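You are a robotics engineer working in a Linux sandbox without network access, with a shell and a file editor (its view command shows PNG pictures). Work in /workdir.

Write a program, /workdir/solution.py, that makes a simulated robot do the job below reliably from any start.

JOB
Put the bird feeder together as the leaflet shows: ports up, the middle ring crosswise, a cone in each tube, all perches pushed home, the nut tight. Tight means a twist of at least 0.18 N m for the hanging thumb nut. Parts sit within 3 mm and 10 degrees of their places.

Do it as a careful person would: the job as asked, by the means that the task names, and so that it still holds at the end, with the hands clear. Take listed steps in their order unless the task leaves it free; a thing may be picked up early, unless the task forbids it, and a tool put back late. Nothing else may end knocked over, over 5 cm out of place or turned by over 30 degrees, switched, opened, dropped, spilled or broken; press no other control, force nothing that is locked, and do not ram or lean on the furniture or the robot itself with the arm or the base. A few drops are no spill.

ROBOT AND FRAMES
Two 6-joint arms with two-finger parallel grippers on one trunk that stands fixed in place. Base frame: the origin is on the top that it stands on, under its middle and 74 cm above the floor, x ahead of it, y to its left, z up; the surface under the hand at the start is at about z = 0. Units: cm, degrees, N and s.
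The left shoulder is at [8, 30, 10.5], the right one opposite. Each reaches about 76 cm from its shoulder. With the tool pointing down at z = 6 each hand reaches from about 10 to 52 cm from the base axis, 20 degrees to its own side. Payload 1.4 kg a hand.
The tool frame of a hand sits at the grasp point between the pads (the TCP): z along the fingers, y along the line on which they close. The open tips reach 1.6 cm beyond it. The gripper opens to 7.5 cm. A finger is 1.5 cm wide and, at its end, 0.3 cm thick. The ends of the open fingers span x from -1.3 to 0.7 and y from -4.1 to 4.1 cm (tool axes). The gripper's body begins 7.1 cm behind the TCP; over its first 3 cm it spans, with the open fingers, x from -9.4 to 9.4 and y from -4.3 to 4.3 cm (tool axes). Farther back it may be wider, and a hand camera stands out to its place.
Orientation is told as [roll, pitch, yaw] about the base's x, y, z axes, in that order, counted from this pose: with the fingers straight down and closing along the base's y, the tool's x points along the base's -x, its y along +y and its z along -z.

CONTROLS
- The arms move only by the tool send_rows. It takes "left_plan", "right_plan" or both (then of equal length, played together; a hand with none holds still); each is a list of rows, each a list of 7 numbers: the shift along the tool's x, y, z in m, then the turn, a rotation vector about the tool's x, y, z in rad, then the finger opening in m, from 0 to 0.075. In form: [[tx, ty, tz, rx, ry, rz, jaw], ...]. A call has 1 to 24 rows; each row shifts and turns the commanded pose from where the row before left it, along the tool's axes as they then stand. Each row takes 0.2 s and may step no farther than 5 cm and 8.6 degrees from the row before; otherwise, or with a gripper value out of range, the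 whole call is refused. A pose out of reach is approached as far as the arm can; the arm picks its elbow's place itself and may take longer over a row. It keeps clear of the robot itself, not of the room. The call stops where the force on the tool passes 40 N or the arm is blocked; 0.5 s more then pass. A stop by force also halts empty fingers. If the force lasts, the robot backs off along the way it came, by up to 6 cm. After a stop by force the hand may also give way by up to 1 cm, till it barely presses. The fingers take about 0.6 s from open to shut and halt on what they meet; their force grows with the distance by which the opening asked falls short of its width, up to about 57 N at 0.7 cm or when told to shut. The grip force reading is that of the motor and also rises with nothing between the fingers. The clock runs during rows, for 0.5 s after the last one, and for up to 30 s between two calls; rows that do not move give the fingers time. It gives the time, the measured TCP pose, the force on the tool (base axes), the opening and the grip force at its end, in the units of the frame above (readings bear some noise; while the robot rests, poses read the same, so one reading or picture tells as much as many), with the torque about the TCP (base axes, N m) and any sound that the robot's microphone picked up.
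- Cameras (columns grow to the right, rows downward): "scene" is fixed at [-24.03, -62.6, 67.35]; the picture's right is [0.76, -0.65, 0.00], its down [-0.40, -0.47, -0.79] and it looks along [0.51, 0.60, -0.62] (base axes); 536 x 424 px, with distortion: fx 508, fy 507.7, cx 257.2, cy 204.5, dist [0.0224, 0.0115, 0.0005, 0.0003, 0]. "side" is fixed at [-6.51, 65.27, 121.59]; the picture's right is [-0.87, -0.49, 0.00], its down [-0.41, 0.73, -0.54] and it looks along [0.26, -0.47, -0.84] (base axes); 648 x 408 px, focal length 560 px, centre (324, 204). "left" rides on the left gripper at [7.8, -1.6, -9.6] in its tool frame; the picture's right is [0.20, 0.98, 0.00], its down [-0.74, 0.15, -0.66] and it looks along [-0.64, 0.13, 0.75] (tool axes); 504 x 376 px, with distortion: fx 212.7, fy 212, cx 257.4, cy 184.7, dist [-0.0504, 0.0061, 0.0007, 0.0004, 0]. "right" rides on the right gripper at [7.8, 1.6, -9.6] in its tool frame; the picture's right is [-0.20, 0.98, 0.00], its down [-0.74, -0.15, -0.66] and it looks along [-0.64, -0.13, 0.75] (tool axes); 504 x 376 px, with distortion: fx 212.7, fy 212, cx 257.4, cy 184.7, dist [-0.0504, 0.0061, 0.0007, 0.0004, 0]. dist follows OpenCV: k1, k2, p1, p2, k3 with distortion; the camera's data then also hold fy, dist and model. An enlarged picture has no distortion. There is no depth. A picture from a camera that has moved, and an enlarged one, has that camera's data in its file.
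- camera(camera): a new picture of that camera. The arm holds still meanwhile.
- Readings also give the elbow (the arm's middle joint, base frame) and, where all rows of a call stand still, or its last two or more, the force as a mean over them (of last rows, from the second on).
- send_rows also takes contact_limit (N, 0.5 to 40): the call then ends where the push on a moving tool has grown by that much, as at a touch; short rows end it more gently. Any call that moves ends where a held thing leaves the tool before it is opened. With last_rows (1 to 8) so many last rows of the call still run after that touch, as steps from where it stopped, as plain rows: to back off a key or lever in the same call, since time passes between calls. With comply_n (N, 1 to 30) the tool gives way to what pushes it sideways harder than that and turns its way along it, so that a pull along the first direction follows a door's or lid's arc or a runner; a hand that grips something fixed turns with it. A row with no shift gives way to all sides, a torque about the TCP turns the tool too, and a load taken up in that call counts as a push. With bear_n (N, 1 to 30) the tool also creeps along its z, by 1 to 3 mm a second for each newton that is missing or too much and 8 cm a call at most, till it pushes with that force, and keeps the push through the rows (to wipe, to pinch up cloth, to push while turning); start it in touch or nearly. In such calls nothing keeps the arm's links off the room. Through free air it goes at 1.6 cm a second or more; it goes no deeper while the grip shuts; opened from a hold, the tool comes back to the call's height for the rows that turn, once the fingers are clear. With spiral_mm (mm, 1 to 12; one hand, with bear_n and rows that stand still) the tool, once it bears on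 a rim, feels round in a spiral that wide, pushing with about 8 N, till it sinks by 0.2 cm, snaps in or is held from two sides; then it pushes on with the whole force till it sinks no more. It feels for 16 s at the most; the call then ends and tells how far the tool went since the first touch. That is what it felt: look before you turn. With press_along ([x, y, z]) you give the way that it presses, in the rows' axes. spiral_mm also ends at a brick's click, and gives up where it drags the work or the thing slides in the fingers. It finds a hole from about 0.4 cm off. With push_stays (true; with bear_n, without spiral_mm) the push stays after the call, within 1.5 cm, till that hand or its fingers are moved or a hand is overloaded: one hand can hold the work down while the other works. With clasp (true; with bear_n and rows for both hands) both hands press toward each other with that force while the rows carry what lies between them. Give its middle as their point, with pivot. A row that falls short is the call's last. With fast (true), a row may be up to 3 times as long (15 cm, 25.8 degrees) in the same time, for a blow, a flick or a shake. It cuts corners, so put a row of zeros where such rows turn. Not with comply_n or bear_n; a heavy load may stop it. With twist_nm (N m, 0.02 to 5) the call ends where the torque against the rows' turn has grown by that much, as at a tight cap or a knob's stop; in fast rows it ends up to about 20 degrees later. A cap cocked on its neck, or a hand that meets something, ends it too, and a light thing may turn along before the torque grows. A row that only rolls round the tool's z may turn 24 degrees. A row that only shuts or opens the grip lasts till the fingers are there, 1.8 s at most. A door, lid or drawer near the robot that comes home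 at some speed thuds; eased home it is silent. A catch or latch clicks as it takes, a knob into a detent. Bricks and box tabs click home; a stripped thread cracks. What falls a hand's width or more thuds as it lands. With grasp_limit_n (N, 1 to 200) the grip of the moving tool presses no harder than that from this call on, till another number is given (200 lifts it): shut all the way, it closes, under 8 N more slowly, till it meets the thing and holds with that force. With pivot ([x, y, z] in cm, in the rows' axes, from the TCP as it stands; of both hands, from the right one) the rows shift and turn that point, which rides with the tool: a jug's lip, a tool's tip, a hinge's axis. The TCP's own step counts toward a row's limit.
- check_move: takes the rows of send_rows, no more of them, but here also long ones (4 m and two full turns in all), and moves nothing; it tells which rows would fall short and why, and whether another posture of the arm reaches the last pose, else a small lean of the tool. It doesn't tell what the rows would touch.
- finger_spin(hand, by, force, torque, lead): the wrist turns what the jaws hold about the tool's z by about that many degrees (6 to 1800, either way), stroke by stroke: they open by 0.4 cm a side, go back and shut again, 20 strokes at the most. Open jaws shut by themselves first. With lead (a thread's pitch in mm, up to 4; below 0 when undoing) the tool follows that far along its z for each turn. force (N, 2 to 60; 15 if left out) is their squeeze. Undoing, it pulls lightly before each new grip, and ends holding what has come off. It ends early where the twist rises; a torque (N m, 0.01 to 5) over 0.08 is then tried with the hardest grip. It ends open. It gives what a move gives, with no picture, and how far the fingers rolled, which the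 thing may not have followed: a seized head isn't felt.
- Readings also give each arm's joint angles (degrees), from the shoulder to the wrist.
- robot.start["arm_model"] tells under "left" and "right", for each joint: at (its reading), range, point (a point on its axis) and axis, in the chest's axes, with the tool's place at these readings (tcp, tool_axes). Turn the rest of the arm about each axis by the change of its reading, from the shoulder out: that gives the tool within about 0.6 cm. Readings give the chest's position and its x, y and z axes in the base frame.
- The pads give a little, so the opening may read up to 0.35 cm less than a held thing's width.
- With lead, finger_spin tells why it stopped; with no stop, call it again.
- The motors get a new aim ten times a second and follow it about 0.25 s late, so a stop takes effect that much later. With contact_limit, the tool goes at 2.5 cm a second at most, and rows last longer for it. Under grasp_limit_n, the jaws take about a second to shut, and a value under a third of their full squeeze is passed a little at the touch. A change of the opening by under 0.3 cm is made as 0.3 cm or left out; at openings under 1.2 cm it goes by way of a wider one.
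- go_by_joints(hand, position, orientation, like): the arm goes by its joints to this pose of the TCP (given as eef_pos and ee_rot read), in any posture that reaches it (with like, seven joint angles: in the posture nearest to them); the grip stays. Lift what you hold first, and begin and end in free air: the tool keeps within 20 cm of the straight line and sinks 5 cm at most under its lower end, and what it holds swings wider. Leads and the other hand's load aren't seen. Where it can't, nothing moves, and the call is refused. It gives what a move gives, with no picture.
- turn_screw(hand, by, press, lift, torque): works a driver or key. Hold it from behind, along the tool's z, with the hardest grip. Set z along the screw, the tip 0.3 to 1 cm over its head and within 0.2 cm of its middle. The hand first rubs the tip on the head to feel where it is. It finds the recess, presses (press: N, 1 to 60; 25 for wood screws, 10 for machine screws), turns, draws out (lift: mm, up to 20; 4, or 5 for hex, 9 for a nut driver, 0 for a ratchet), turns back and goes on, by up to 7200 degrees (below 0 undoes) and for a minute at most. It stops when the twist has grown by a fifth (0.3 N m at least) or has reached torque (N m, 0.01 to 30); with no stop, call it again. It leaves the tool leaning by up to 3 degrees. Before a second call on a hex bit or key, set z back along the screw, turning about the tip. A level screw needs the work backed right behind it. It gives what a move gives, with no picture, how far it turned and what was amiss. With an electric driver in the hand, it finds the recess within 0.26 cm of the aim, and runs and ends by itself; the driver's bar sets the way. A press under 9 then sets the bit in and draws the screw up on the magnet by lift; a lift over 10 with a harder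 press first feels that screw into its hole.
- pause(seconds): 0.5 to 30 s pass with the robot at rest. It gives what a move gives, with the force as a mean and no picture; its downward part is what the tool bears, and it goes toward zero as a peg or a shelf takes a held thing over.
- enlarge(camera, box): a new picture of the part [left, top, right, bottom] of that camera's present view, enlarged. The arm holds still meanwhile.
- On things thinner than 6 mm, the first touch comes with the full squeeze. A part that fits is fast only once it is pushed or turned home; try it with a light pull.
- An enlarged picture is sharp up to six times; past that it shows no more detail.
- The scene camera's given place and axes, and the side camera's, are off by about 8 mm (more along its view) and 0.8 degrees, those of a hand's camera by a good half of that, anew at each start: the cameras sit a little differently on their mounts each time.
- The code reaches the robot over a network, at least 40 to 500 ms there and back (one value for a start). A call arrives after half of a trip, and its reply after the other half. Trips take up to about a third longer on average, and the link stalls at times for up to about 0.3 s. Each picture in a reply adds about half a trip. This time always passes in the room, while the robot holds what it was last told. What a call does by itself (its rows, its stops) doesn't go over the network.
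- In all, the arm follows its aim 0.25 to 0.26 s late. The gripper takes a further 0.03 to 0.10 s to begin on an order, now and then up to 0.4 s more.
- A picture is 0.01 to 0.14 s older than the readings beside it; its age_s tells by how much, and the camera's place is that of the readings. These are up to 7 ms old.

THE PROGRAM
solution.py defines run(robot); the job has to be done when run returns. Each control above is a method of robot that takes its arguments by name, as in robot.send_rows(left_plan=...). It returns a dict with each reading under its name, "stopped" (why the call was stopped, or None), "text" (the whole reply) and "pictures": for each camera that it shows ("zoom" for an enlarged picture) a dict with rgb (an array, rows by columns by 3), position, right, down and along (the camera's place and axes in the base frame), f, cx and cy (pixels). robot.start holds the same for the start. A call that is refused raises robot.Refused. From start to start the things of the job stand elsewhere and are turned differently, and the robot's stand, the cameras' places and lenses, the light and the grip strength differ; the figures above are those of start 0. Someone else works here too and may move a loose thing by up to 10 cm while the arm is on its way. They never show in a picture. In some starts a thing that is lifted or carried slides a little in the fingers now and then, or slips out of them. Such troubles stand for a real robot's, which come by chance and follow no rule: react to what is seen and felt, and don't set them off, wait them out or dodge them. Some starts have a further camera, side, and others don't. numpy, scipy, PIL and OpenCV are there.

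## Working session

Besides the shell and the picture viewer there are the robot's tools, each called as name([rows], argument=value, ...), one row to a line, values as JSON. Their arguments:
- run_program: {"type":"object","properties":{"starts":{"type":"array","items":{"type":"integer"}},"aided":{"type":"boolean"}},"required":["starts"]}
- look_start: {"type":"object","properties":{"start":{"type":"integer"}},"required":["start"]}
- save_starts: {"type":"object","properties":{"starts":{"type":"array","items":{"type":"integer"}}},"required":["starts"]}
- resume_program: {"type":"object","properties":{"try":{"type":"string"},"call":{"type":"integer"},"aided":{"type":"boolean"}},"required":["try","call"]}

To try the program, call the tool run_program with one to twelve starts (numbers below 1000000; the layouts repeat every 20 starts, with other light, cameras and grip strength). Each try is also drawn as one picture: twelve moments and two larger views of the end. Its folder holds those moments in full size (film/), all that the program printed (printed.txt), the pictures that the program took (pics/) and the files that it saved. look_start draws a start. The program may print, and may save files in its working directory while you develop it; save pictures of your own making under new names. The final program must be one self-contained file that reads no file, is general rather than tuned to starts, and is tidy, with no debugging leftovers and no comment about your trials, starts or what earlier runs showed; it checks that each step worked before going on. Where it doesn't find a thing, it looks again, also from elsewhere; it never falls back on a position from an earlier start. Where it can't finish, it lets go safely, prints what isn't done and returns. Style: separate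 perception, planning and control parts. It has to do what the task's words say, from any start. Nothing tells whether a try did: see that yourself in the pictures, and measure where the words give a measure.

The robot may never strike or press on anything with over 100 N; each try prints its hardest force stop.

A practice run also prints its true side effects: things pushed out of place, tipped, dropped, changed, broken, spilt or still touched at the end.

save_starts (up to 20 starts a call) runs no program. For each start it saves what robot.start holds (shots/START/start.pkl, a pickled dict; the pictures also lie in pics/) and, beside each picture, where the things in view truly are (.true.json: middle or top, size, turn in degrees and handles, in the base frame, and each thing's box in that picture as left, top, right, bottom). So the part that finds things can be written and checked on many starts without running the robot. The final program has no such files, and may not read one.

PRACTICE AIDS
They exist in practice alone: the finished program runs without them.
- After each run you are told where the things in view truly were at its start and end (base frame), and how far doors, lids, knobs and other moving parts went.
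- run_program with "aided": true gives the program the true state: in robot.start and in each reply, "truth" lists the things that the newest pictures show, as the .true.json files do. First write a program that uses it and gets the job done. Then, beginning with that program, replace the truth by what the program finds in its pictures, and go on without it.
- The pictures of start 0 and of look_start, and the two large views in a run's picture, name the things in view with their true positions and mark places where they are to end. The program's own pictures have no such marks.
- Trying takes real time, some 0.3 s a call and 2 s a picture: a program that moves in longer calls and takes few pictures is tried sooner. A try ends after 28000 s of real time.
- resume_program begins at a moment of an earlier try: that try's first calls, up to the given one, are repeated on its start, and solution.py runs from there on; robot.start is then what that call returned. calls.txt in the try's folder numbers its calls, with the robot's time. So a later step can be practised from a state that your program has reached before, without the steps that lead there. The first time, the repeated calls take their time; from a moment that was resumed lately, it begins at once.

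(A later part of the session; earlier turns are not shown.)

View /workdir/runs/028_start88/film.png

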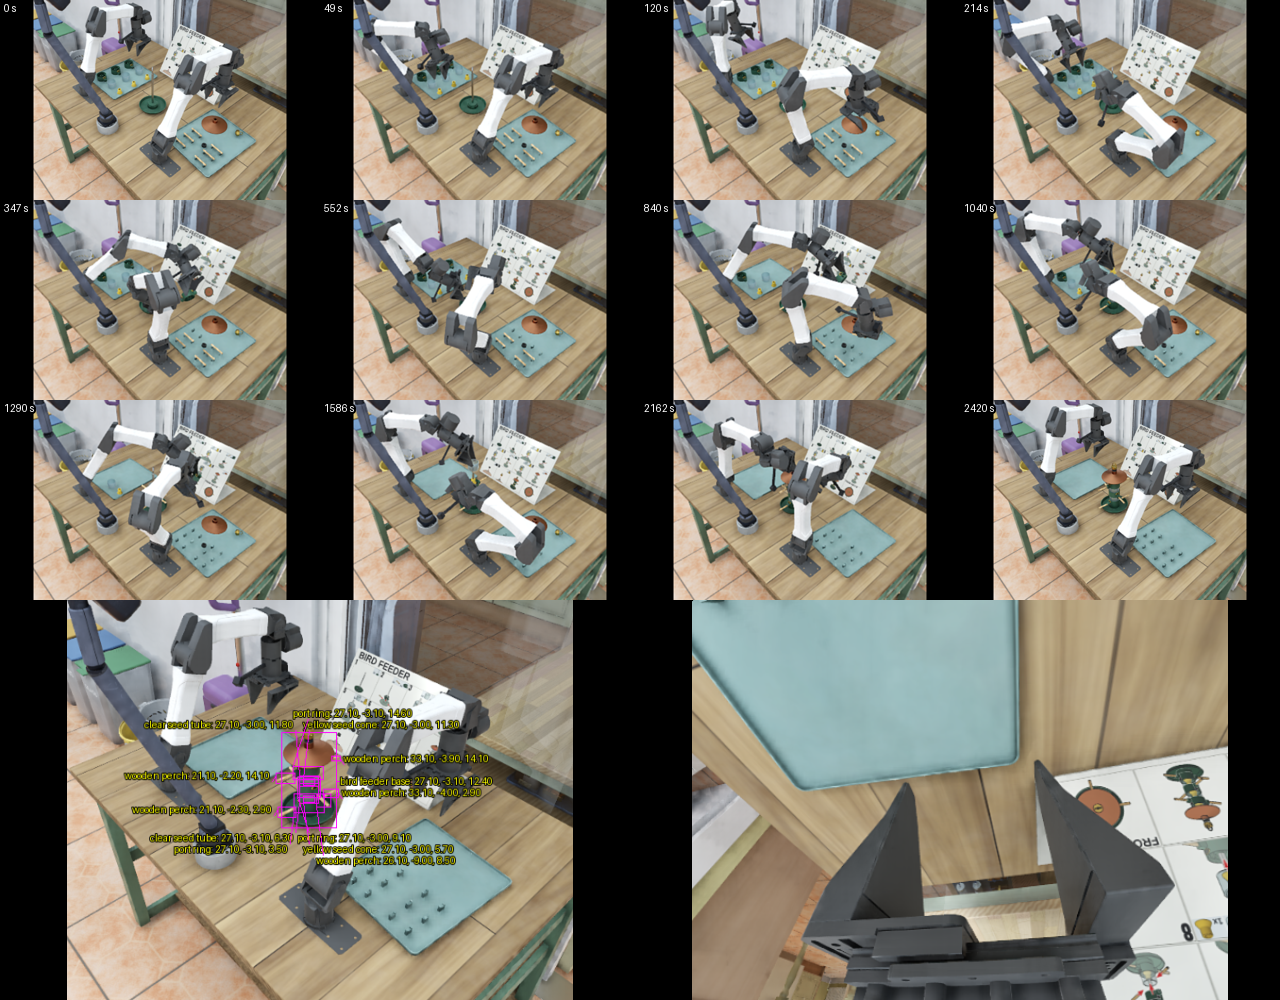

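run_program(starts=[92,93,94,95,96,97,98,99,101,102,103,105], aided=true)

```text
start 92: the program ran to its end; ended at 2598 s after 1802 calls; force stops 0; side effects: none; picture: runs/029_start92/film.png
truly, at the start (base frame, cm): bird feeder base middle [31.0, -8.0, 12.4], turned -90.0 degrees; port ring middle [42.7, 30.7, 1.9], turned -91.0 degrees; yellow seed cone middle [42.5, 13.1, 1.7], turned -91.0 degrees; clear seed tube middle [42.6, 20.5, 2.3], turned -91.0 degrees; wooden perch middle [31.6, -32.3, 2.0], turned -90.0 degrees; wooden perch middle [31.6, -44.7, 2.0], turned -90.0 degrees; port ring middle [32.7, 30.8, 1.9], turned -91.0 degrees; yellow seed cone middle [32.5, 13.2, 1.7], turned -91.0 degrees; clear seed tube middle [32.6, 20.6, 2.3], turned -91.0 degrees; wooden perch middle [26.6, -32.3, 2.0], turned -90.0 degrees; wooden perch middle [26.6, -44.7, 2.0], turned -90.0 degrees; port ring middle [22.7, 31.0, 1.9], turned -91.0 degrees; yellow seed cone middle [22.5, 13.4, 1.7], turned -91.0 degrees; clear seed tube middle [22.6, 20.8, 2.3], turned -91.0 degrees; wooden perch middle [21.6, -32.3, 2.0], turned -90.0 degrees; wooden perch middle [21.6, -44.7, 2.0], turned -90.0 degrees
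truly, at the end (base frame, cm): bird feeder base middle [31.6, -8.6, 12.4], turned -89.0 degrees; port ring middle [31.7, -8.6, 14.7], turned -1.0 degrees; yellow seed cone middle [31.7, -8.6, 5.7], turned 172.0 degrees; clear seed tube middle [31.7, -8.6, 6.3], turned 163.0 degrees; wooden perch middle [31.6, -14.7, 8.5], turned 89.0 degrees; wooden perch middle [37.7, -8.5, 2.9], turned 1.0 degrees; port ring middle [31.7, -8.6, 9.1], turned 89.0 degrees; yellow seed cone middle [31.7, -8.6, 11.3], turned -178.0 degrees; clear seed tube middle [31.7, -8.6, 17.5], turned -78.0 degrees; wooden perch middle [37.7, -8.7, 14.1], turned 0.0 degrees; wooden perch middle [31.7, -2.6, 8.5], turned 90.0 degrees; port ring middle [31.7, -8.7, 3.5], turned 1.0 degrees; yellow seed cone middle [31.7, -8.6, 16.9], turned -159.0 degrees; clear seed tube middle [31.6, -8.6, 11.9], turned 179.0 degrees; wooden perch middle [25.6, -8.5, 14.2], turned 179.0 degrees; wooden perch middle [25.6, -8.8, 2.9], turned -179.0 degrees
== call 1772 step15 t=2546 real 6234
!! 721 the left arm was stopped: stopped in row 4 (left hand): the held thing left the tool; the commanded pos
!! 1629 the nut isn't to be seen on the rod
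 6, 12.4], -89.0, 0)]
   stack [ 0.42  0.02 -0.01 -0.02  0.3   0.09] 0.49
== call 1772 step15 t=2546 real 6234
END step 15
real 6298 cpu 730 calls 1802 pics 602

start 93: the program ran to its end; ended at 3320 s after 1941 calls; force stops 0; side effects: none; picture: runs/029_start93/film.png
truly, at the start (base frame, cm): bird feeder base middle [31.0, 22.0, 12.4], turned -90.0 degrees; port ring middle [42.7, 59.7, 1.9], turned -91.0 degrees; yellow seed cone middle [42.6, 42.1, 1.7], turned -91.0 degrees; clear seed tube middle [42.6, 49.5, 2.3], turned -91.0 degrees; wooden perch middle [31.0, -4.8, 2.0], turned -93.0 degrees; wooden perch middle [30.4, -17.2, 2.0], turned -93.0 degrees; port ring middle [32.7, 59.8, 1.9], turned -91.0 degrees; yellow seed cone middle [32.6, 42.2, 1.7], turned -91.0 degrees; clear seed tube middle [32.6, 49.6, 2.3], turned -91.0 degrees; wooden perch middle [26.0, -4.6, 2.0], turned -93.0 degrees; wooden perch middle [25.4, -16.9, 2.0], turned -93.0 degrees; port ring middle [22.7, 59.9, 1.9], turned -91.0 degrees; yellow seed cone middle [22.6, 42.3, 1.7], turned -91.0 degrees; clear seed tube middle [22.6, 49.7, 2.3], turned -91.0 degrees; wooden perch middle [21.0, -4.3, 2.0], turned -93.0 degrees; wooden perch middle [20.4, -16.7, 2.0], turned -93.0 degrees
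truly, at the end (base frame, cm): bird feeder base middle [32.2, 21.9, 12.4], turned -96.0 degrees; port ring middle [32.2, 21.9, 14.7], turned 172.0 degrees; yellow seed cone middle [32.3, 21.9, 5.7], turned -136.0 degrees; clear seed tube middle [32.2, 21.9, 17.5], turned 159.0 degrees; wooden perch middle [38.2, 21.0, 14.1], turned 172.0 degrees; wooden perch middle [33.0, 27.9, 8.5], turned -98.0 degrees; port ring middle [32.2, 21.9, 3.5], turned 173.0 degrees; yellow seed cone middle [32.2, 21.9, 16.9], turned -173.0 degrees; clear seed tube middle [32.2, 21.8, 11.9], turned 171.0 degrees; wooden perch middle [38.3, 21.1, 2.9], turned 173.0 degrees; wooden perch middle [20.1, 0.0, 1.2], turned -161.0 degrees; port ring middle [32.2, 21.9, 9.1], turned 83.0 degrees; yellow seed cone middle [32.2, 21.9, 11.3], turned 177.0 degrees; clear seed tube middle [32.2, 21.8, 6.3], turned 124.0 degrees; wooden perch middle [26.2, 22.6, 2.9], turned -7.0 degrees; wooden perch middle [31.4, 15.9, 8.5], turned 82.0 degrees
== call 1919 step15 t=3283 real 7347
!! 1283 no fitting posture for the left arm
!! 1359 no fitting posture for the left arm
!! 1422 the right arm was stopped: stopped in row 6 (right hand): the held thing left the tool; the commanded
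!! 1426 the left arm was stopped: out of reach
 9, 12.4], -96.0, 0)]
   stack [ 0.24  0.05  0.12  0.35  0.27 -4.06] 0.53
== call 1919 step15 t=3283 real 7347
END step 15
real 7389 cpu 798 calls 1941 pics 661

start 94: the program ran to its end; ended at 2469 s after 1640 calls; force stops 0; side effects: none; picture: runs/029_start94/film.png
truly, at the start (base frame, cm): bird feeder base middle [26.0, -3.0, 12.4], turned -90.0 degrees; port ring middle [39.5, 34.7, 1.9], turned -90.0 degrees; yellow seed cone middle [39.5, 17.1, 1.7], turned -90.0 degrees; clear seed tube middle [39.5, 24.5, 2.3], turned -90.0 degrees; wooden perch middle [26.9, -30.6, 2.0], turned -90.0 degrees; wooden perch middle [26.9, -43.0, 2.0], turned -90.0 degrees; port ring middle [29.5, 34.7, 1.9], turned -90.0 degrees; yellow seed cone middle [29.5, 17.1, 1.7], turned -90.0 degrees; clear seed tube middle [29.5, 24.5, 2.3], turned -90.0 degrees; wooden perch middle [21.9, -30.6, 2.0], turned -90.0 degrees; wooden perch middle [21.9, -43.0, 2.0], turned -90.0 degrees; port ring middle [19.5, 34.7, 1.9], turned -90.0 degrees; yellow seed cone middle [19.5, 17.1, 1.7], turned -90.0 degrees; clear seed tube middle [19.5, 24.5, 2.3], turned -90.0 degrees; wooden perch middle [16.9, -30.6, 2.0], turned -90.0 degrees; wooden perch middle [16.9, -43.0, 2.0], turned -90.0 degrees
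truly, at the end (base frame, cm): bird feeder base middle [27.1, -3.0, 12.4], turned -114.0 degrees; port ring middle [27.0, -3.0, 9.1], turned 65.0 degrees; yellow seed cone middle [27.1, -3.0, 5.7], turned 150.0 degrees; clear seed tube middle [27.1, -3.0, 6.3], turned 128.0 degrees; wooden perch middle [32.6, -5.5, 3.0], turned 156.0 degrees; wooden perch middle [21.6, -0.6, 2.9], turned 156.0 degrees; port ring middle [27.1, -3.0, 3.5], turned -24.0 degrees; yellow seed cone middle [27.1, -3.0, 11.3], turned 145.0 degrees; clear seed tube middle [27.0, -3.0, 11.9], turned -96.0 degrees; wooden perch middle [21.6, -0.4, 14.1], turned -25.0 degrees; wooden perch middle [29.6, 2.5, 8.5], turned 65.0 degrees; port ring middle [27.1, -3.0, 14.7], turned 155.0 degrees; yellow seed cone middle [27.1, -3.0, 16.9], turned 169.0 degrees; clear seed tube middle [27.1, -3.0, 17.5], turned 79.0 degrees; wooden perch middle [32.6, -5.5, 14.1], turned -25.0 degrees; wooden perch middle [24.5, -8.5, 8.5], turned -115.0 degrees
== call 1625 step15 t=2438 real 6083
!! 1266 the base isn't where it was
 ], -114.0, 0)]
   stack [  0.56   0.35   0.06   0.24  -0.04 -24.86] 0.54
== call 1625 step15 t=2438 real 6083
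END step 15
real 6118 cpu 665 calls 1640 pics 559

start 95: the program did not end by itself; ended at 2045 s after 1402 calls; force stops 0; side effects: bf washer is still touched; picture: runs/029_start95/film.png
truly, at the start (base frame, cm): bird feeder base middle [26.0, -3.0, 12.4], turned -90.0 degrees; port ring middle [39.5, 34.7, 1.9], turned -90.0 degrees; yellow seed cone middle [39.5, 17.1, 1.7], turned -90.0 degrees; clear seed tube middle [39.5, 24.5, 2.3], turned -90.0 degrees; wooden perch middle [26.6, -27.3, 2.0], turned -90.0 degrees; wooden perch middle [26.6, -39.7, 2.0], turned -90.0 degrees; port ring middle [29.5, 34.7, 1.9], turned -90.0 degrees; yellow seed cone middle [29.5, 17.1, 1.7], turned -90.0 degrees; clear seed tube middle [29.5, 24.5, 2.3], turned -90.0 degrees; wooden perch middle [21.6, -27.3, 2.0], turned -90.0 degrees; wooden perch middle [21.6, -39.7, 2.0], turned -90.0 degrees; port ring middle [19.5, 34.7, 1.9], turned -90.0 degrees; yellow seed cone middle [19.5, 17.1, 1.7], turned -90.0 degrees; clear seed tube middle [19.5, 24.5, 2.3], turned -90.0 degrees; wooden perch middle [16.6, -27.3, 2.0], turned -90.0 degrees; wooden perch middle [16.6, -39.7, 2.0], turned -90.0 degrees
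truly, at the end (base frame, cm): bird feeder base middle [26.2, -2.8, 12.4], turned -91.0 degrees; port ring middle [26.2, -2.9, 9.1], turned 88.0 degrees; yellow seed cone middle [26.2, -2.8, 5.7], turned -148.0 degrees; clear seed tube middle [26.2, -2.9, 6.3], turned 160.0 degrees; wooden perch middle [20.2, -2.6, 3.0], turned -3.0 degrees; wooden perch middle [32.3, -3.2, 2.9], turned -3.0 degrees; port ring middle [26.2, -2.9, 3.5], turned -3.0 degrees; yellow seed cone middle [26.2, -2.9, 11.3], turned -169.0 degrees; clear seed tube middle [26.3, -2.9, 11.9], turned -176.0 degrees; wooden perch middle [32.3, -3.0, 14.2], turned 179.0 degrees; wooden perch middle [26.5, 3.2, 8.6], turned 88.0 degrees; port ring middle [26.3, -2.8, 14.7], turned -2.0 degrees; yellow seed cone middle [26.2, -2.8, 16.9], turned -154.0 degrees; clear seed tube middle [26.2, -2.8, 17.5], turned -142.0 degrees; wooden perch middle [20.2, -2.6, 14.1], turned -3.0 degrees; wooden perch middle [26.0, -8.9, 8.5], turned -92.0 degrees

start 96: the program did not end by itself; ended at 1752 s after 1281 calls; force stops 0; side effects: bf nut is still touched; picture: runs/029_start96/film.png
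truly, at the start (base frame, cm): bird feeder base middle [31.0, -3.0, 12.4], turned -90.0 degrees; port ring middle [44.5, 34.7, 1.9], turned -90.0 degrees; yellow seed cone middle [44.5, 17.1, 1.7], turned -90.0 degrees; clear seed tube middle [44.5, 24.5, 2.3], turned -90.0 degrees; wooden perch middle [31.6, -27.3, 2.0], turned -90.0 degrees; wooden perch middle [31.6, -39.7, 2.0], turned -90.0 degrees; port ring middle [34.5, 34.7, 1.9], turned -90.0 degrees; yellow seed cone middle [34.5, 17.1, 1.7], turned -90.0 degrees; clear seed tube middle [34.5, 24.5, 2.3], turned -90.0 degrees; wooden perch middle [26.6, -27.3, 2.0], turned -90.0 degrees; wooden perch middle [26.6, -39.7, 2.0], turned -90.0 degrees; port ring middle [24.5, 34.7, 1.9], turned -90.0 degrees; yellow seed cone middle [24.5, 17.1, 1.7], turned -90.0 degrees; clear seed tube middle [24.5, 24.5, 2.3], turned -90.0 degrees; wooden perch middle [21.6, -27.3, 2.0], turned -90.0 degrees; wooden perch middle [21.6, -39.7, 2.0], turned -90.0 degrees
truly, at the end (base frame, cm): bird feeder base middle [31.0, -3.2, 12.4], turned -89.0 degrees; port ring middle [31.0, -3.2, 14.7], turned 2.0 degrees; yellow seed cone middle [31.0, -3.2, 5.7], turned -172.0 degrees; clear seed tube middle [31.0, -3.3, 11.9], turned 162.0 degrees; wooden perch middle [25.0, -3.4, 2.9], turned 2.0 degrees; wooden perch middle [37.1, -3.0, 2.9], turned 2.0 degrees; port ring middle [31.0, -3.2, 9.1], turned -89.0 degrees; yellow seed cone middle [31.0, -3.2, 11.3], turned -167.0 degrees; clear seed tube middle [31.0, -3.2, 17.5], turned -88.0 degrees; wooden perch middle [37.1, -3.0, 14.1], turned -178.0 degrees; port ring middle [31.1, -3.2, 3.5], turned 1.0 degrees; yellow seed cone middle [31.0, -3.2, 16.9], turned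 -165.0 degrees; clear seed tube middle [31.1, -3.3, 6.3], turned -175.0 degrees; wooden perch middle [25.0, -3.4, 14.1], turned 2.0 degrees; wooden perch middle [30.9, 2.8, 8.5], turned 91.0 degrees; copper hood middle [31.1, -3.1, 20.6], turned -66.0 degrees

start 97: the program ran to its end; ended at 2331 s after 1543 calls; force stops 0; side effects: none; picture: runs/029_start97/film.png
truly, at the start (base frame, cm): bird feeder base middle [31.0, -8.0, 12.4], turned -90.0 degrees; port ring middle [42.4, 30.8, 1.9], turned -89.0 degrees; yellow seed cone middle [42.8, 13.2, 1.7], turned -89.0 degrees; clear seed tube middle [42.7, 20.6, 2.3], turned -89.0 degrees; wooden perch middle [32.9, -36.8, 2.0], turned -89.0 degrees; wooden perch middle [33.2, -49.2, 2.0], turned -89.0 degrees; port ring middle [32.5, 30.6, 1.9], turned -89.0 degrees; yellow seed cone middle [32.8, 13.0, 1.7], turned -89.0 degrees; clear seed tube middle [32.7, 20.4, 2.3], turned -89.0 degrees; wooden perch middle [27.9, -37.0, 2.0], turned -89.0 degrees; wooden perch middle [28.2, -49.4, 2.0], turned -89.0 degrees; port ring middle [22.5, 30.4, 1.9], turned -89.0 degrees; yellow seed cone middle [22.8, 12.8, 1.7], turned -89.0 degrees; clear seed tube middle [22.7, 20.2, 2.3], turned -89.0 degrees; wooden perch middle [22.9, -37.1, 2.0], turned -89.0 degrees; wooden perch middle [23.2, -49.5, 2.0], turned -89.0 degrees
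truly, at the end (base frame, cm): bird feeder base middle [31.6, -8.3, 12.4], turned -89.0 degrees; port ring middle [31.6, -8.3, 14.7], turned 174.0 degrees; yellow seed cone middle [31.6, -8.3, 5.7], turned 180.0 degrees; clear seed tube middle [31.6, -8.4, 11.9], turned -114.0 degrees; wooden perch middle [32.2, -2.3, 8.6], turned 84.0 degrees; wooden perch middle [25.6, -7.7, 2.9], turned 174.0 degrees; port ring middle [31.6, -8.3, 9.1], turned -95.0 degrees; yellow seed cone middle [31.6, -8.3, 11.3], turned -153.0 degrees; clear seed tube middle [31.6, -8.3, 17.5], turned -82.0 degrees; wooden perch middle [25.6, -7.6, 14.1], turned 173.0 degrees; wooden perch middle [31.0, -14.4, 8.5], turned -96.0 degrees; port ring middle [31.6, -8.3, 3.5], turned -6.0 degrees; yellow seed cone middle [31.6, -8.3, 16.9], turned -159.0 degrees; clear seed tube middle [31.6, -8.3, 6.3], turned -159.0 degrees; wooden perch middle [37.6, -9.0, 14.1], turned -7.0 degrees; wooden perch middle [37.6, -9.0, 2.9], turned -6.0 degrees
== call 1516 step15 t=2278 real 5554
 3, 12.4], -89.0, 0)]
   stack [ 0.01 -0.12  0.21  0.15 -0.06  1.29] 0.60
== call 1516 step15 t=2278 real 5554
END step 15
real 5620 cpu 599 calls 1543 pics 499

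start 98: the program ran to its end; ended at 3123 s after 1806 calls; force stops 0; side effects: none; picture: runs/029_start98/film.png
truly, at the start (base frame, cm): bird feeder base middle [26.0, -3.0, 12.4], turned -90.0 degrees; port ring middle [39.5, 34.7, 1.9], turned -90.0 degrees; yellow seed cone middle [39.5, 17.1, 1.7], turned -90.0 degrees; clear seed tube middle [39.5, 24.5, 2.3], turned -90.0 degrees; wooden perch middle [26.6, -27.3, 2.0], turned -90.0 degrees; wooden perch middle [26.6, -39.7, 2.0], turned -90.0 degrees; port ring middle [29.5, 34.7, 1.9], turned -90.0 degrees; yellow seed cone middle [29.5, 17.1, 1.7], turned -90.0 degrees; clear seed tube middle [29.5, 24.5, 2.3], turned -90.0 degrees; wooden perch middle [21.6, -27.3, 2.0], turned -90.0 degrees; wooden perch middle [21.6, -39.7, 2.0], turned -90.0 degrees; port ring middle [19.5, 34.7, 1.9], turned -90.0 degrees; yellow seed cone middle [19.5, 17.1, 1.7], turned -90.0 degrees; clear seed tube middle [19.5, 24.5, 2.3], turned -90.0 degrees; wooden perch middle [16.6, -27.3, 2.0], turned -90.0 degrees; wooden perch middle [16.6, -39.7, 2.0], turned -90.0 degrees
truly, at the end (base frame, cm): bird feeder base middle [27.0, -2.8, 12.4], turned -137.0 degrees; port ring middle [27.0, -2.8, 9.1], turned 42.0 degrees; yellow seed cone middle [27.1, -2.7, 5.7], turned 115.0 degrees; clear seed tube middle [27.0, -2.8, 6.3], turned 104.0 degrees; wooden perch middle [22.9, 1.6, 2.9], turned -48.0 degrees; wooden perch middle [31.1, -7.3, 2.9], turned -48.0 degrees; port ring middle [27.0, -2.8, 3.5], turned 133.0 degrees; yellow seed cone middle [27.0, -2.8, 11.3], turned 135.0 degrees; clear seed tube middle [27.0, -2.8, 11.9], turned -125.0 degrees; wooden perch middle [31.5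, 1.2, 8.5], turned -138.0 degrees; wooden perch middle [22.5, -6.8, 8.5], turned -138.0 degrees; port ring middle [27.0, -2.8, 14.6], turned -48.0 degrees; yellow seed cone middle [27.0, -2.8, 16.8], turned 153.0 degrees; clear seed tube middle [27.0, -2.8, 17.4], turned 5.0 degrees; wooden perch middle [23.0, 1.7, 14.1], turned -49.0 degrees; wooden perch middle [31.0, -7.3, 14.1], turned -49.0 degrees
== call 1790 step15 t=3086 real 6889
!! 923 the right arm was stopped: out of reach
!! 977 the right arm was stopped: out of reach
!! 1027 the right arm was stopped: out of reach
!! 1080 the right arm was stopped: out of reach
 ], -137.0, 0)]
   stack [  0.55   0.38  -0.09   0.19  -0.2  -47.97] 0.58
== call 1790 step15 t=3086 real 6889
END step 15
real 6929 cpu 737 calls 1806 pics 631

start 99: the program ran to its end; ended at 2404 s after 1598 calls; force stops 0; side effects: none; picture: runs/029_start99/film.png
truly, at the start (base frame, cm): bird feeder base middle [26.0, -3.0, 12.4], turned -90.0 degrees; port ring middle [39.1, 35.5, 1.9], turned -91.0 degrees; yellow seed cone middle [39.0, 17.9, 1.7], turned -91.0 degrees; clear seed tube middle [39.0, 25.3, 2.3], turned -91.0 degrees; wooden perch middle [26.6, -27.3, 2.0], turned -90.0 degrees; wooden perch middle [26.6, -39.7, 2.0], turned -90.0 degrees; port ring middle [29.1, 35.6, 1.9], turned -91.0 degrees; yellow seed cone middle [29.0, 18.0, 1.7], turned -91.0 degrees; clear seed tube middle [29.0, 25.4, 2.3], turned -91.0 degrees; wooden perch middle [21.6, -27.3, 2.0], turned -90.0 degrees; wooden perch middle [21.6, -39.7, 2.0], turned -90.0 degrees; port ring middle [19.1, 35.7, 1.9], turned -91.0 degrees; yellow seed cone middle [19.0, 18.1, 1.7], turned -91.0 degrees; clear seed tube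 middle [19.0, 25.5, 2.3], turned -91.0 degrees; wooden perch middle [16.6, -27.3, 2.0], turned -90.0 degrees; wooden perch middle [16.6, -39.7, 2.0], turned -90.0 degrees
truly, at the end (base frame, cm): bird feeder base middle [26.5, -3.5, 12.4], turned -91.0 degrees; port ring middle [26.5, -3.5, 9.1], turned -92.0 degrees; yellow seed cone middle [26.5, -3.6, 5.7], turned 161.0 degrees; clear seed tube middle [26.5, -3.6, 6.3], turned 150.0 degrees; wooden perch middle [26.3, -9.6, 8.5], turned 88.0 degrees; wooden perch middle [20.4, -3.4, 2.9], turned 179.0 degrees; port ring middle [26.5, -3.6, 3.5], turned 179.0 degrees; yellow seed cone middle [26.4, -3.5, 11.3], turned 175.0 degrees; clear seed tube middle [26.5, -3.5, 11.9], turned -131.0 degrees; wooden perch middle [32.5, -3.6, 14.1], turned 179.0 degrees; wooden perch middle [32.5, -3.7, 2.9], turned -1.0 degrees; port ring middle [26.4, -3.5, 14.7], turned 0.0 degrees; yellow seed cone middle [26.5, -3.6, 16.9], turned -150.0 degrees; clear seed tube middle [26.4, -3.5, 17.5], turned -151.0 degrees; wooden perch middle [20.4, -3.5, 14.1], turned -1.0 degrees; wooden perch middle [26.7, 2.5, 8.5], turned 88.0 degrees
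== call 1579 step15 t=2370 real 6100
 5, 12.4], -91.0, 0)]
   stack [ 0.   -0.02 -0.1  -0.01 -0.    0.06] 0.55
== call 1579 step15 t=2370 real 6100
END step 15
real 6141 cpu 647 calls 1598 pics 525

start 101: the program ran to its end; ended at 2715 s after 1735 calls; force stops 0; side effects: none; picture: runs/029_start101/film.png
truly, at the start (base frame, cm): bird feeder base middle [31.0, -8.0, 12.4], turned -90.0 degrees; port ring middle [43.2, 30.2, 1.9], turned -92.0 degrees; yellow seed cone middle [42.7, 12.6, 1.7], turned -92.0 degrees; clear seed tube middle [42.9, 20.0, 2.3], turned -92.0 degrees; wooden perch middle [32.8, -36.6, 2.0], turned -96.0 degrees; wooden perch middle [31.5, -48.9, 2.0], turned -96.0 degrees; port ring middle [33.2, 30.5, 1.9], turned -92.0 degrees; yellow seed cone middle [32.7, 12.9, 1.7], turned -92.0 degrees; clear seed tube middle [32.9, 20.3, 2.3], turned -92.0 degrees; wooden perch middle [27.8, -36.1, 2.0], turned -96.0 degrees; wooden perch middle [26.5, -48.4, 2.0], turned -96.0 degrees; port ring middle [23.2, 30.8, 1.9], turned -92.0 degrees; yellow seed cone middle [22.7, 13.2, 1.7], turned -92.0 degrees; clear seed tube middle [22.9, 20.6, 2.3], turned -92.0 degrees; wooden perch middle [22.8, -35.6, 2.0], turned -96.0 degrees; wooden perch middle [21.6, -47.9, 2.0], turned -96.0 degrees
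truly, at the end (base frame, cm): bird feeder base middle [32.5, -8.9, 12.4], turned -88.0 degrees; port ring middle [32.6, -8.9, 14.7], turned -178.0 degrees; yellow seed cone middle [32.6, -8.9, 5.7], turned 178.0 degrees; clear seed tube middle [32.6, -8.9, 11.9], turned 149.0 degrees; wooden perch middle [26.5, -9.0, 2.9], turned 1.0 degrees; wooden perch middle [26.5, -9.1, 14.1], turned -178.0 degrees; port ring middle [32.6, -8.9, 9.1], turned 92.0 degrees; yellow seed cone middle [32.6, -8.9, 11.3], turned -170.0 degrees; clear seed tube middle [32.6, -8.9, 17.5], turned -75.0 degrees; wooden perch middle [38.6, -8.7, 3.0], turned -179.0 degrees; wooden perch middle [32.7, -14.9, 8.6], turned -89.0 degrees; port ring middle [32.6, -8.9, 3.5], turned -179.0 degrees; yellow seed cone middle [32.6, -8.9, 16.9], turned -170.0 degrees; clear seed tube middle [32.6, -8.9, 6.3], turned -169.0 degrees; wooden perch middle [38.6, -8.7, 14.1], turned -179.0 degrees; wooden perch middle [32.5, -2.8, 8.5], turned 91.0 degrees
== call 1714 trouble t=2679 real 5163
!! 1488 the washer doesn't sit in the fingers
!! 1662 the washer doesn't sit in the fingers
!! 1714 the washer doesn't sit in the fingers
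!! GAVE UP the washer doesn't sit in the fingers
 n't sit in the fingers
== call 1714 trouble t=2679 real 5163
!! GAVE UP the washer doesn't sit in the fingers
END step 12
real 5202 cpu 657 calls 1735 pics 622

start 102: the program ran to its end; ended at 3206 s after 1846 calls; force stops 0; side effects: none; picture: runs/029_start102/film.png
truly, at the start (base frame, cm): bird feeder base middle [26.0, -8.0, 12.4], turned -90.0 degrees; port ring middle [38.4, 31.2, 1.9], turned -88.0 degrees; yellow seed cone middle [38.9, 13.6, 1.7], turned -88.0 degrees; clear seed tube middle [38.7, 21.0, 2.3], turned -88.0 degrees; wooden perch middle [26.6, -32.3, 2.0], turned -90.0 degrees; wooden perch middle [26.6, -44.7, 2.0], turned -90.0 degrees; port ring middle [28.4, 31.0, 1.9], turned -88.0 degrees; yellow seed cone middle [28.9, 13.4, 1.7], turned -88.0 degrees; clear seed tube middle [28.7, 20.8, 2.3], turned -88.0 degrees; wooden perch middle [21.6, -32.3, 2.0], turned -90.0 degrees; wooden perch middle [21.6, -44.7, 2.0], turned -90.0 degrees; port ring middle [18.4, 30.7, 1.9], turned -88.0 degrees; yellow seed cone middle [18.9, 13.1, 1.7], turned -88.0 degrees; clear seed tube middle [18.7, 20.5, 2.3], turned -88.0 degrees; wooden perch middle [16.6, -32.3, 2.0], turned -90.0 degrees; wooden perch middle [16.6, -44.7, 2.0], turned -90.0 degrees
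truly, at the end (base frame, cm): bird feeder base middle [26.1, -8.1, 12.4], turned -90.0 degrees; port ring middle [26.1, -8.1, 9.2], turned 85.0 degrees; yellow seed cone middle [26.1, -8.0, 5.7], turned 175.0 degrees; clear seed tube middle [26.1, -8.1, 6.3], turned -124.0 degrees; wooden perch middle [25.3, -14.1, 8.2], turned 79.0 degrees; wooden perch middle [26.7, -2.0, 8.7], turned 85.0 degrees; port ring middle [26.1, -8.1, 3.5], turned 179.0 degrees; yellow seed cone middle [26.1, -8.1, 11.4], turned -178.0 degrees; clear seed tube middle [26.1, -8.1, 12.0], turned -85.0 degrees; wooden perch middle [20.0, -7.9, 14.2], turned -2.0 degrees; wooden perch middle [32.1, -8.1, 3.0], turned -1.0 degrees; port ring middle [26.1, -8.1, 14.8], turned 178.0 degrees; yellow seed cone middle [26.1, -8.1, 17.0], turned -167.0 degrees; clear seed tube middle [26.1, -8.2, 17.8], turned 94.0 degrees; wooden perch middle [32.1, -8.2, 14.2], turned -2.0 degrees; wooden perch middle [20.0, -8.0, 2.9], turned 180.0 degrees
== call 1833 trouble t=3184 real 6220
!! 1601 the right hand has come down on something
!! 1643 the nut isn't where it was
!! 1833 the right hand has come down on something
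!! GAVE UP the right hand has come down on something
  down on something
== call 1833 trouble t=3184 real 6220
!! GAVE UP the right hand has come down on something
END step 13
real 6242 cpu 873 calls 1846 pics 685

start 103: the program ran to its end; ended at 3076 s after 1740 calls; force stops 0; side effects: none; picture: runs/029_start103/film.png
truly, at the start (base frame, cm): bird feeder base middle [26.0, -3.0, 12.4], turned -90.0 degrees; port ring middle [38.4, 35.8, 1.9], turned -88.0 degrees; yellow seed cone middle [38.9, 18.2, 1.7], turned -88.0 degrees; clear seed tube middle [38.7, 25.6, 2.3], turned -88.0 degrees; wooden perch middle [26.6, -27.3, 2.0], turned -90.0 degrees; wooden perch middle [26.6, -39.7, 2.0], turned -90.0 degrees; port ring middle [28.5, 35.5, 1.9], turned -88.0 degrees; yellow seed cone middle [28.9, 17.9, 1.7], turned -88.0 degrees; clear seed tube middle [28.7, 25.3, 2.3], turned -88.0 degrees; wooden perch middle [21.6, -27.3, 2.0], turned -90.0 degrees; wooden perch middle [21.6, -39.7, 2.0], turned -90.0 degrees; port ring middle [18.5, 35.2, 1.9], turned -88.0 degrees; yellow seed cone middle [18.9, 17.6, 1.7], turned -88.0 degrees; clear seed tube middle [18.7, 25.0, 2.3], turned -88.0 degrees; wooden perch middle [16.6, -27.3, 2.0], turned -90.0 degrees; wooden perch middle [16.6, -39.7, 2.0], turned -90.0 degrees
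truly, at the end (base frame, cm): bird feeder base middle [27.2, -2.1, 12.4], turned -99.0 degrees; port ring middle [27.2, -2.1, 9.1], turned -100.0 degrees; yellow seed cone middle [27.2, -2.1, 5.7], turned 160.0 degrees; clear seed tube middle [27.2, -2.1, 6.3], turned 143.0 degrees; wooden perch middle [21.2, -1.0, 14.1], turned 170.0 degrees; wooden perch middle [33.2, -3.0, 2.9], turned -8.0 degrees; port ring middle [27.2, -2.1, 3.5], turned -8.0 degrees; yellow seed cone middle [27.2, -2.0, 11.3], turned 164.0 degrees; clear seed tube middle [27.2, -2.1, 11.9], turned -80.0 degrees; wooden perch middle [28.3, 3.9, 8.5], turned -100.0 degrees; wooden perch middle [21.2, -1.2, 2.9], turned 171.0 degrees; port ring middle [27.2, -2.1, 14.6], turned 170.0 degrees; yellow seed cone middle [27.2, -2.0, 16.8], turned -171.0 degrees; clear seed tube middle [27.2, -2.0, 17.4], turned -169.0 degrees; wooden perch middle [33.2, -3.2, 14.1], turned 169.0 degrees; wooden perch middle [26.1, -8.0, 8.5], turned -101.0 degrees
== call 1723 step15 t=3044 real 6712
!! 1183 the fingers missed the washer
 1, 12.4], -99.0, 0)]
   stack [ 0.08  0.05 -0.13  0.07  0.1  -1.09] 0.52
== call 1723 step15 t=3044 real 6712
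END step 15
real 6744 cpu 706 calls 1740 pics 565

start 105: the program ran to its end; ended at 3652 s after 2381 calls; force stops 0; side effects: none; picture: runs/029_start105/film.png
truly, at the start (base frame, cm): bird feeder base middle [26.0, -3.0, 12.4], turned -90.0 degrees; port ring middle [39.5, 34.7, 1.9], turned -90.0 degrees; yellow seed cone middle [39.5, 17.1, 1.7], turned -90.0 degrees; clear seed tube middle [39.5, 24.5, 2.3], turned -90.0 degrees; wooden perch middle [26.6, -27.3, 2.0], turned -90.0 degrees; wooden perch middle [26.6, -39.7, 2.0], turned -90.0 degrees; port ring middle [29.5, 34.7, 1.9], turned -90.0 degrees; yellow seed cone middle [29.5, 17.1, 1.7], turned -90.0 degrees; clear seed tube middle [29.5, 24.5, 2.3], turned -90.0 degrees; wooden perch middle [21.6, -27.3, 2.0], turned -90.0 degrees; wooden perch middle [21.6, -39.7, 2.0], turned -90.0 degrees; port ring middle [19.5, 34.7, 1.9], turned -90.0 degrees; yellow seed cone middle [19.5, 17.1, 1.7], turned -90.0 degrees; clear seed tube middle [19.5, 24.5, 2.3], turned -90.0 degrees; wooden perch middle [16.6, -27.3, 2.0], turned -90.0 degrees; wooden perch middle [16.6, -39.7, 2.0], turned -90.0 degrees
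truly, at the end (base frame, cm): bird feeder base middle [26.5, -1.6, 12.4], turned -97.0 degrees; port ring middle [26.6, -1.6, 14.7], turned 173.0 degrees; yellow seed cone middle [26.5, -1.6, 5.7], turned 173.0 degrees; clear seed tube middle [26.5, -1.7, 6.3], turned -176.0 degrees; wooden perch middle [25.8, -7.6, 8.5], turned -98.0 degrees; wooden perch middle [20.5, -0.9, 2.9], turned 173.0 degrees; port ring middle [26.5, -1.6, 3.5], turned -7.0 degrees; yellow seed cone middle [26.5, -1.6, 11.3], turned 172.0 degrees; clear seed tube middle [26.5, -1.6, 11.9], turned -88.0 degrees; wooden perch middle [20.6, -0.9, 14.1], turned 172.0 degrees; wooden perch middle [27.3, 4.4, 8.5], turned 83.0 degrees; port ring middle [26.5, -1.6, 9.1], turned 83.0 degrees; yellow seed cone middle [26.5, -1.6, 16.9], turned -170.0 degrees; clear seed tube middle [26.6, -1.6, 17.5], turned -122.0 degrees; wooden perch middle [32.6, -2.4, 14.1], turned 172.0 degrees; wooden perch middle [32.5, -2.4, 2.9], turned -7.0 degrees
== call 2365 step15 t=3621 real 7760
!! 1034 the cone sticks on the rod
!! 1421 the tube isn't where it was
!! 1831 no fitting posture for the left arm
!! 1897 the left arm was stopped: stopped in row 4 (left hand): the held thing left the tool; the commanded po
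 , 12.4], -97.0, 0)]
   stack [-0.01 -0.04 -0.45  0.02  0.04  0.23] 0.48
== call 2365 step15 t=3621 real 7760
END step 15
real 7796 cpu 1006 calls 2381 pics 821
```

```bash
cd /workdir; free -m; cat /sys/fs/cgroup/memory.max /sys/fs/cgroup/memory.events /sys/fs/cgroup/memory.peak 2>/dev/null; df -h /workdir | tail -1; for s in 95 96; do ls runs/029_start$s; tail -c 400 runs/029_start$s/printed.txt; tail -2 runs/029_start$s/calls.txt | cut -c1-200; tail -3 runs/029_start$s/dev.txt | cut -c1-200; done; dmesg 2>/dev/null | tail -5
```

```text
               total        used        free      shared  buff/cache   available
Mem:            3984         393        3407          13         450        3591
Swap:              0           0           0
/dev/vda        252G   18G   64G  22% /
calls.txt
dev.txt
film
film.png
pics
printed.txt
solution.py
1401 2044.8 s enlarge
1402 2045.2 s enlarge
   stack [ 0.06  0.04 -0.04  0.08 -0.21  0.08] 0.56
   held washer [ 0.   -0.   -0.01  1.09  0.01  1.12] 0.76/0.98 2.05
   palm -2.07
calls.txt
dev.txt
film
film.png
pics
printed.txt
solution.py
1280 1751.8 s enlarge
1281 1752.0 s enlarge
   palm 5.6
      relate [ 0.12  0.24 -0.12] 1.51 [0.68 0.53] [ 0.01 -0.09 -0.05 -0.25  0.05 -0.1 ]
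   rel [ 0.24  0.35 25.59] [0.38 0.65]
```

```bash
cd /workdir; for s in 92 93 94 95 96 97 98 99 101 102 103 105; do echo == $s; grep "!!\|ASTRAY\|Not done" runs/029_start$s/dev.txt | cut -c1-110; done
```

```text
== 92
!! 721 the left arm was stopped: stopped in row 4 (left hand): the held thing left the tool; the commanded pos
!! 1629 the nut isn't to be seen on the rod
== 93
!! 1283 no fitting posture for the left arm
!! 1359 no fitting posture for the left arm
!! 1422 the right arm was stopped: stopped in row 6 (right hand): the held thing left the tool; the commanded 
!! 1426 the left arm was stopped: out of reach
== 94
!! 1266 the base isn't where it was
== 95
!! 778 the tube isn't where it was
== 96
== 97
== 98
!! 869 the right arm was stopped: out of reach
!! 923 the right arm was stopped: out of reach
!! 977 the right arm was stopped: out of reach
!! 1027 the right arm was stopped: out of reach
!! 1080 the right arm was stopped: out of reach
== 99
== 101
!! 1214 the washer doesn't sit in the fingers
!! 1260 the washer doesn't sit in the fingers
!! 1319 the washer doesn't sit in the fingers
!! 1488 the washer doesn't sit in the fingers
!! 1662 the washer doesn't sit in the fingers
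!! 1714 the washer doesn't sit in the fingers
!! GAVE UP the washer doesn't sit in the fingers
== 102
!! 1173 the roof and the rod aren't to be seen together
!! 1307 the washer doesn't sit in the fingers
!! 1380 no free way for the right arm
!! 1486 the right hand has come down on something
!! 1543 the right hand has come down on something
!! 1601 the right hand has come down on something
!! 1643 the nut isn't where it was
!! 1833 the right hand has come down on something
!! GAVE UP the right hand has come down on something
== 103
!! 1183 the fingers missed the washer
== 105
!! 439 the cone sticks on the rod
!! 621 the left arm was stopped: stopped in row 6 (left hand): the held thing left the tool; the commanded pos
!! 1034 the cone sticks on the rod
!! 1421 the tube isn't where it was
!! 1831 no fitting posture for the left arm
!! 1897 the left arm was stopped: stopped in row 4 (left hand): the held thing left the tool; the commanded po
```

```bash
cd /workdir; sed -n '/== call.*step8/,/== call.*step9/p' runs/029_start93/dev.txt | grep -v "relate\|   rel \|stack\|yaw" | cut -c1-150 | head -90
```

```text
== call 801 step8 t=1236 real 2617
   lying ring [-0.08  0.17  0.02  0.01 -0.04  0.87] 0.61/0.93
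   held ring [-0.01 -0.01 -0.06  0.31 -0.29 -0.28] 0.56/0.90 5.65
   lying perch [-0.04 -0.08  0.07  0.06 -0.    0.07] 0.96/0.96
   held perch [ 0.09 -0.04 -0.31  0.66  2.4   0.16] 0.86/0.49 0.68
   climb meeting [0.39 0.09 0.55 0.6 ] [  29.    2.   13.  -52.   31. -110.   -7.]
   climb sidestep [1.87 1.75 1.74 1.59] [-0. -0.  0.  0.  0. -0.]
   held ring [-0.02  0.    0.01 -0.81 -1.35 -3.47] 0.58/0.90 5.62
   most 25
   climb lookout [0.7 0.7 0.7 0.7] [  4.  -8.   3.  50.  38.  19. -34.  25.]
   depth 0.59 0.7 1.43
   climb sidestep [1.51 1.54 1.55 1.56] [ 0. -0. -0. -1.  0.  0.]
   lying perch [ 0.12  0.13 -0.24 -0.06 -0.02 -0.27] 0.89/0.97
   held perch [ 0.25 -0.04 -0.4  -0.01  0.51  0.09] 0.81/0.58 0.68
   climb meeting [0.71 0.65 0.75 0.75] [ 27.   6.  12. -32.  26. -70.   2.]
   climb sidestep [1.66 1.52 1.57 1.6 ] [-0. -0. -0. -0.  1. -0.]
   [895] left heard: thud
   held ring [ 0.02 -0.01 -0.02  0.22  0.02  0.01] 0.53/0.83 5.62
   most 25
   climb lookout [0.7  0.7  0.69 0.63] [-7. -3.  8. 62. 59. 12. -8. 23.]
   depth 0.59 0.59 1.47
   ways 14 0.93 left 0
   climb staging_place [1.16 1.16 1.16 1.16] [ 43.  30. -30.  29.]
   held ring [-0.02  0.01  0.07 -0.88 -1.11 -5.24] 0.53/0.77 5.54
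   down 0.5 0.0 [ 0.11 -0.02  0.06]
   down 0.25 -0.4 [ 0.09 -0.12  0.08]
   down 0.05 0.6 [ 0.06 -0.04  0.08]
   down -0.1 3.8 [ 0.03 -0.07  0.13]
   ways 14 0.94 left 0
   handiest left 0.55 0
   lying ring [ 0.07  0.    0.17  0.05 -0.26 -0.39] 0.61/0.77
   held ring [-0.06  0.01  0.18 -2.68  0.4  -1.35] 0.62/0.64 5.47
   climb lookout [0.7 0.7 0.7 0.7] [ 7.  1. -7. 26. 43. 16.  2. 31.]
   held ring [ 0.02 -0.01 -0.01 -0.01  0.17  0.03] 0.62/0.67 5.47
   palm 1.62
   climb lookout [0.7 0.7 0.7 0.7] [-5. -3.  1. -4. 44. -5. -9. 32.]
   seated [-0.   -0.01  0.02] [-0.29 -0.13] 1 [0.6  0.63]
   TRUE [(' base', [31.8, 21.8, 12.4], -89.0, 0), (' ring', [31.9, 21.8, 14.7], -179.0, 0), (' tube', [31.9, 21.7, 11.9], 179.0, 0)]
== call 1001 step9 t=1532 real 3221
```

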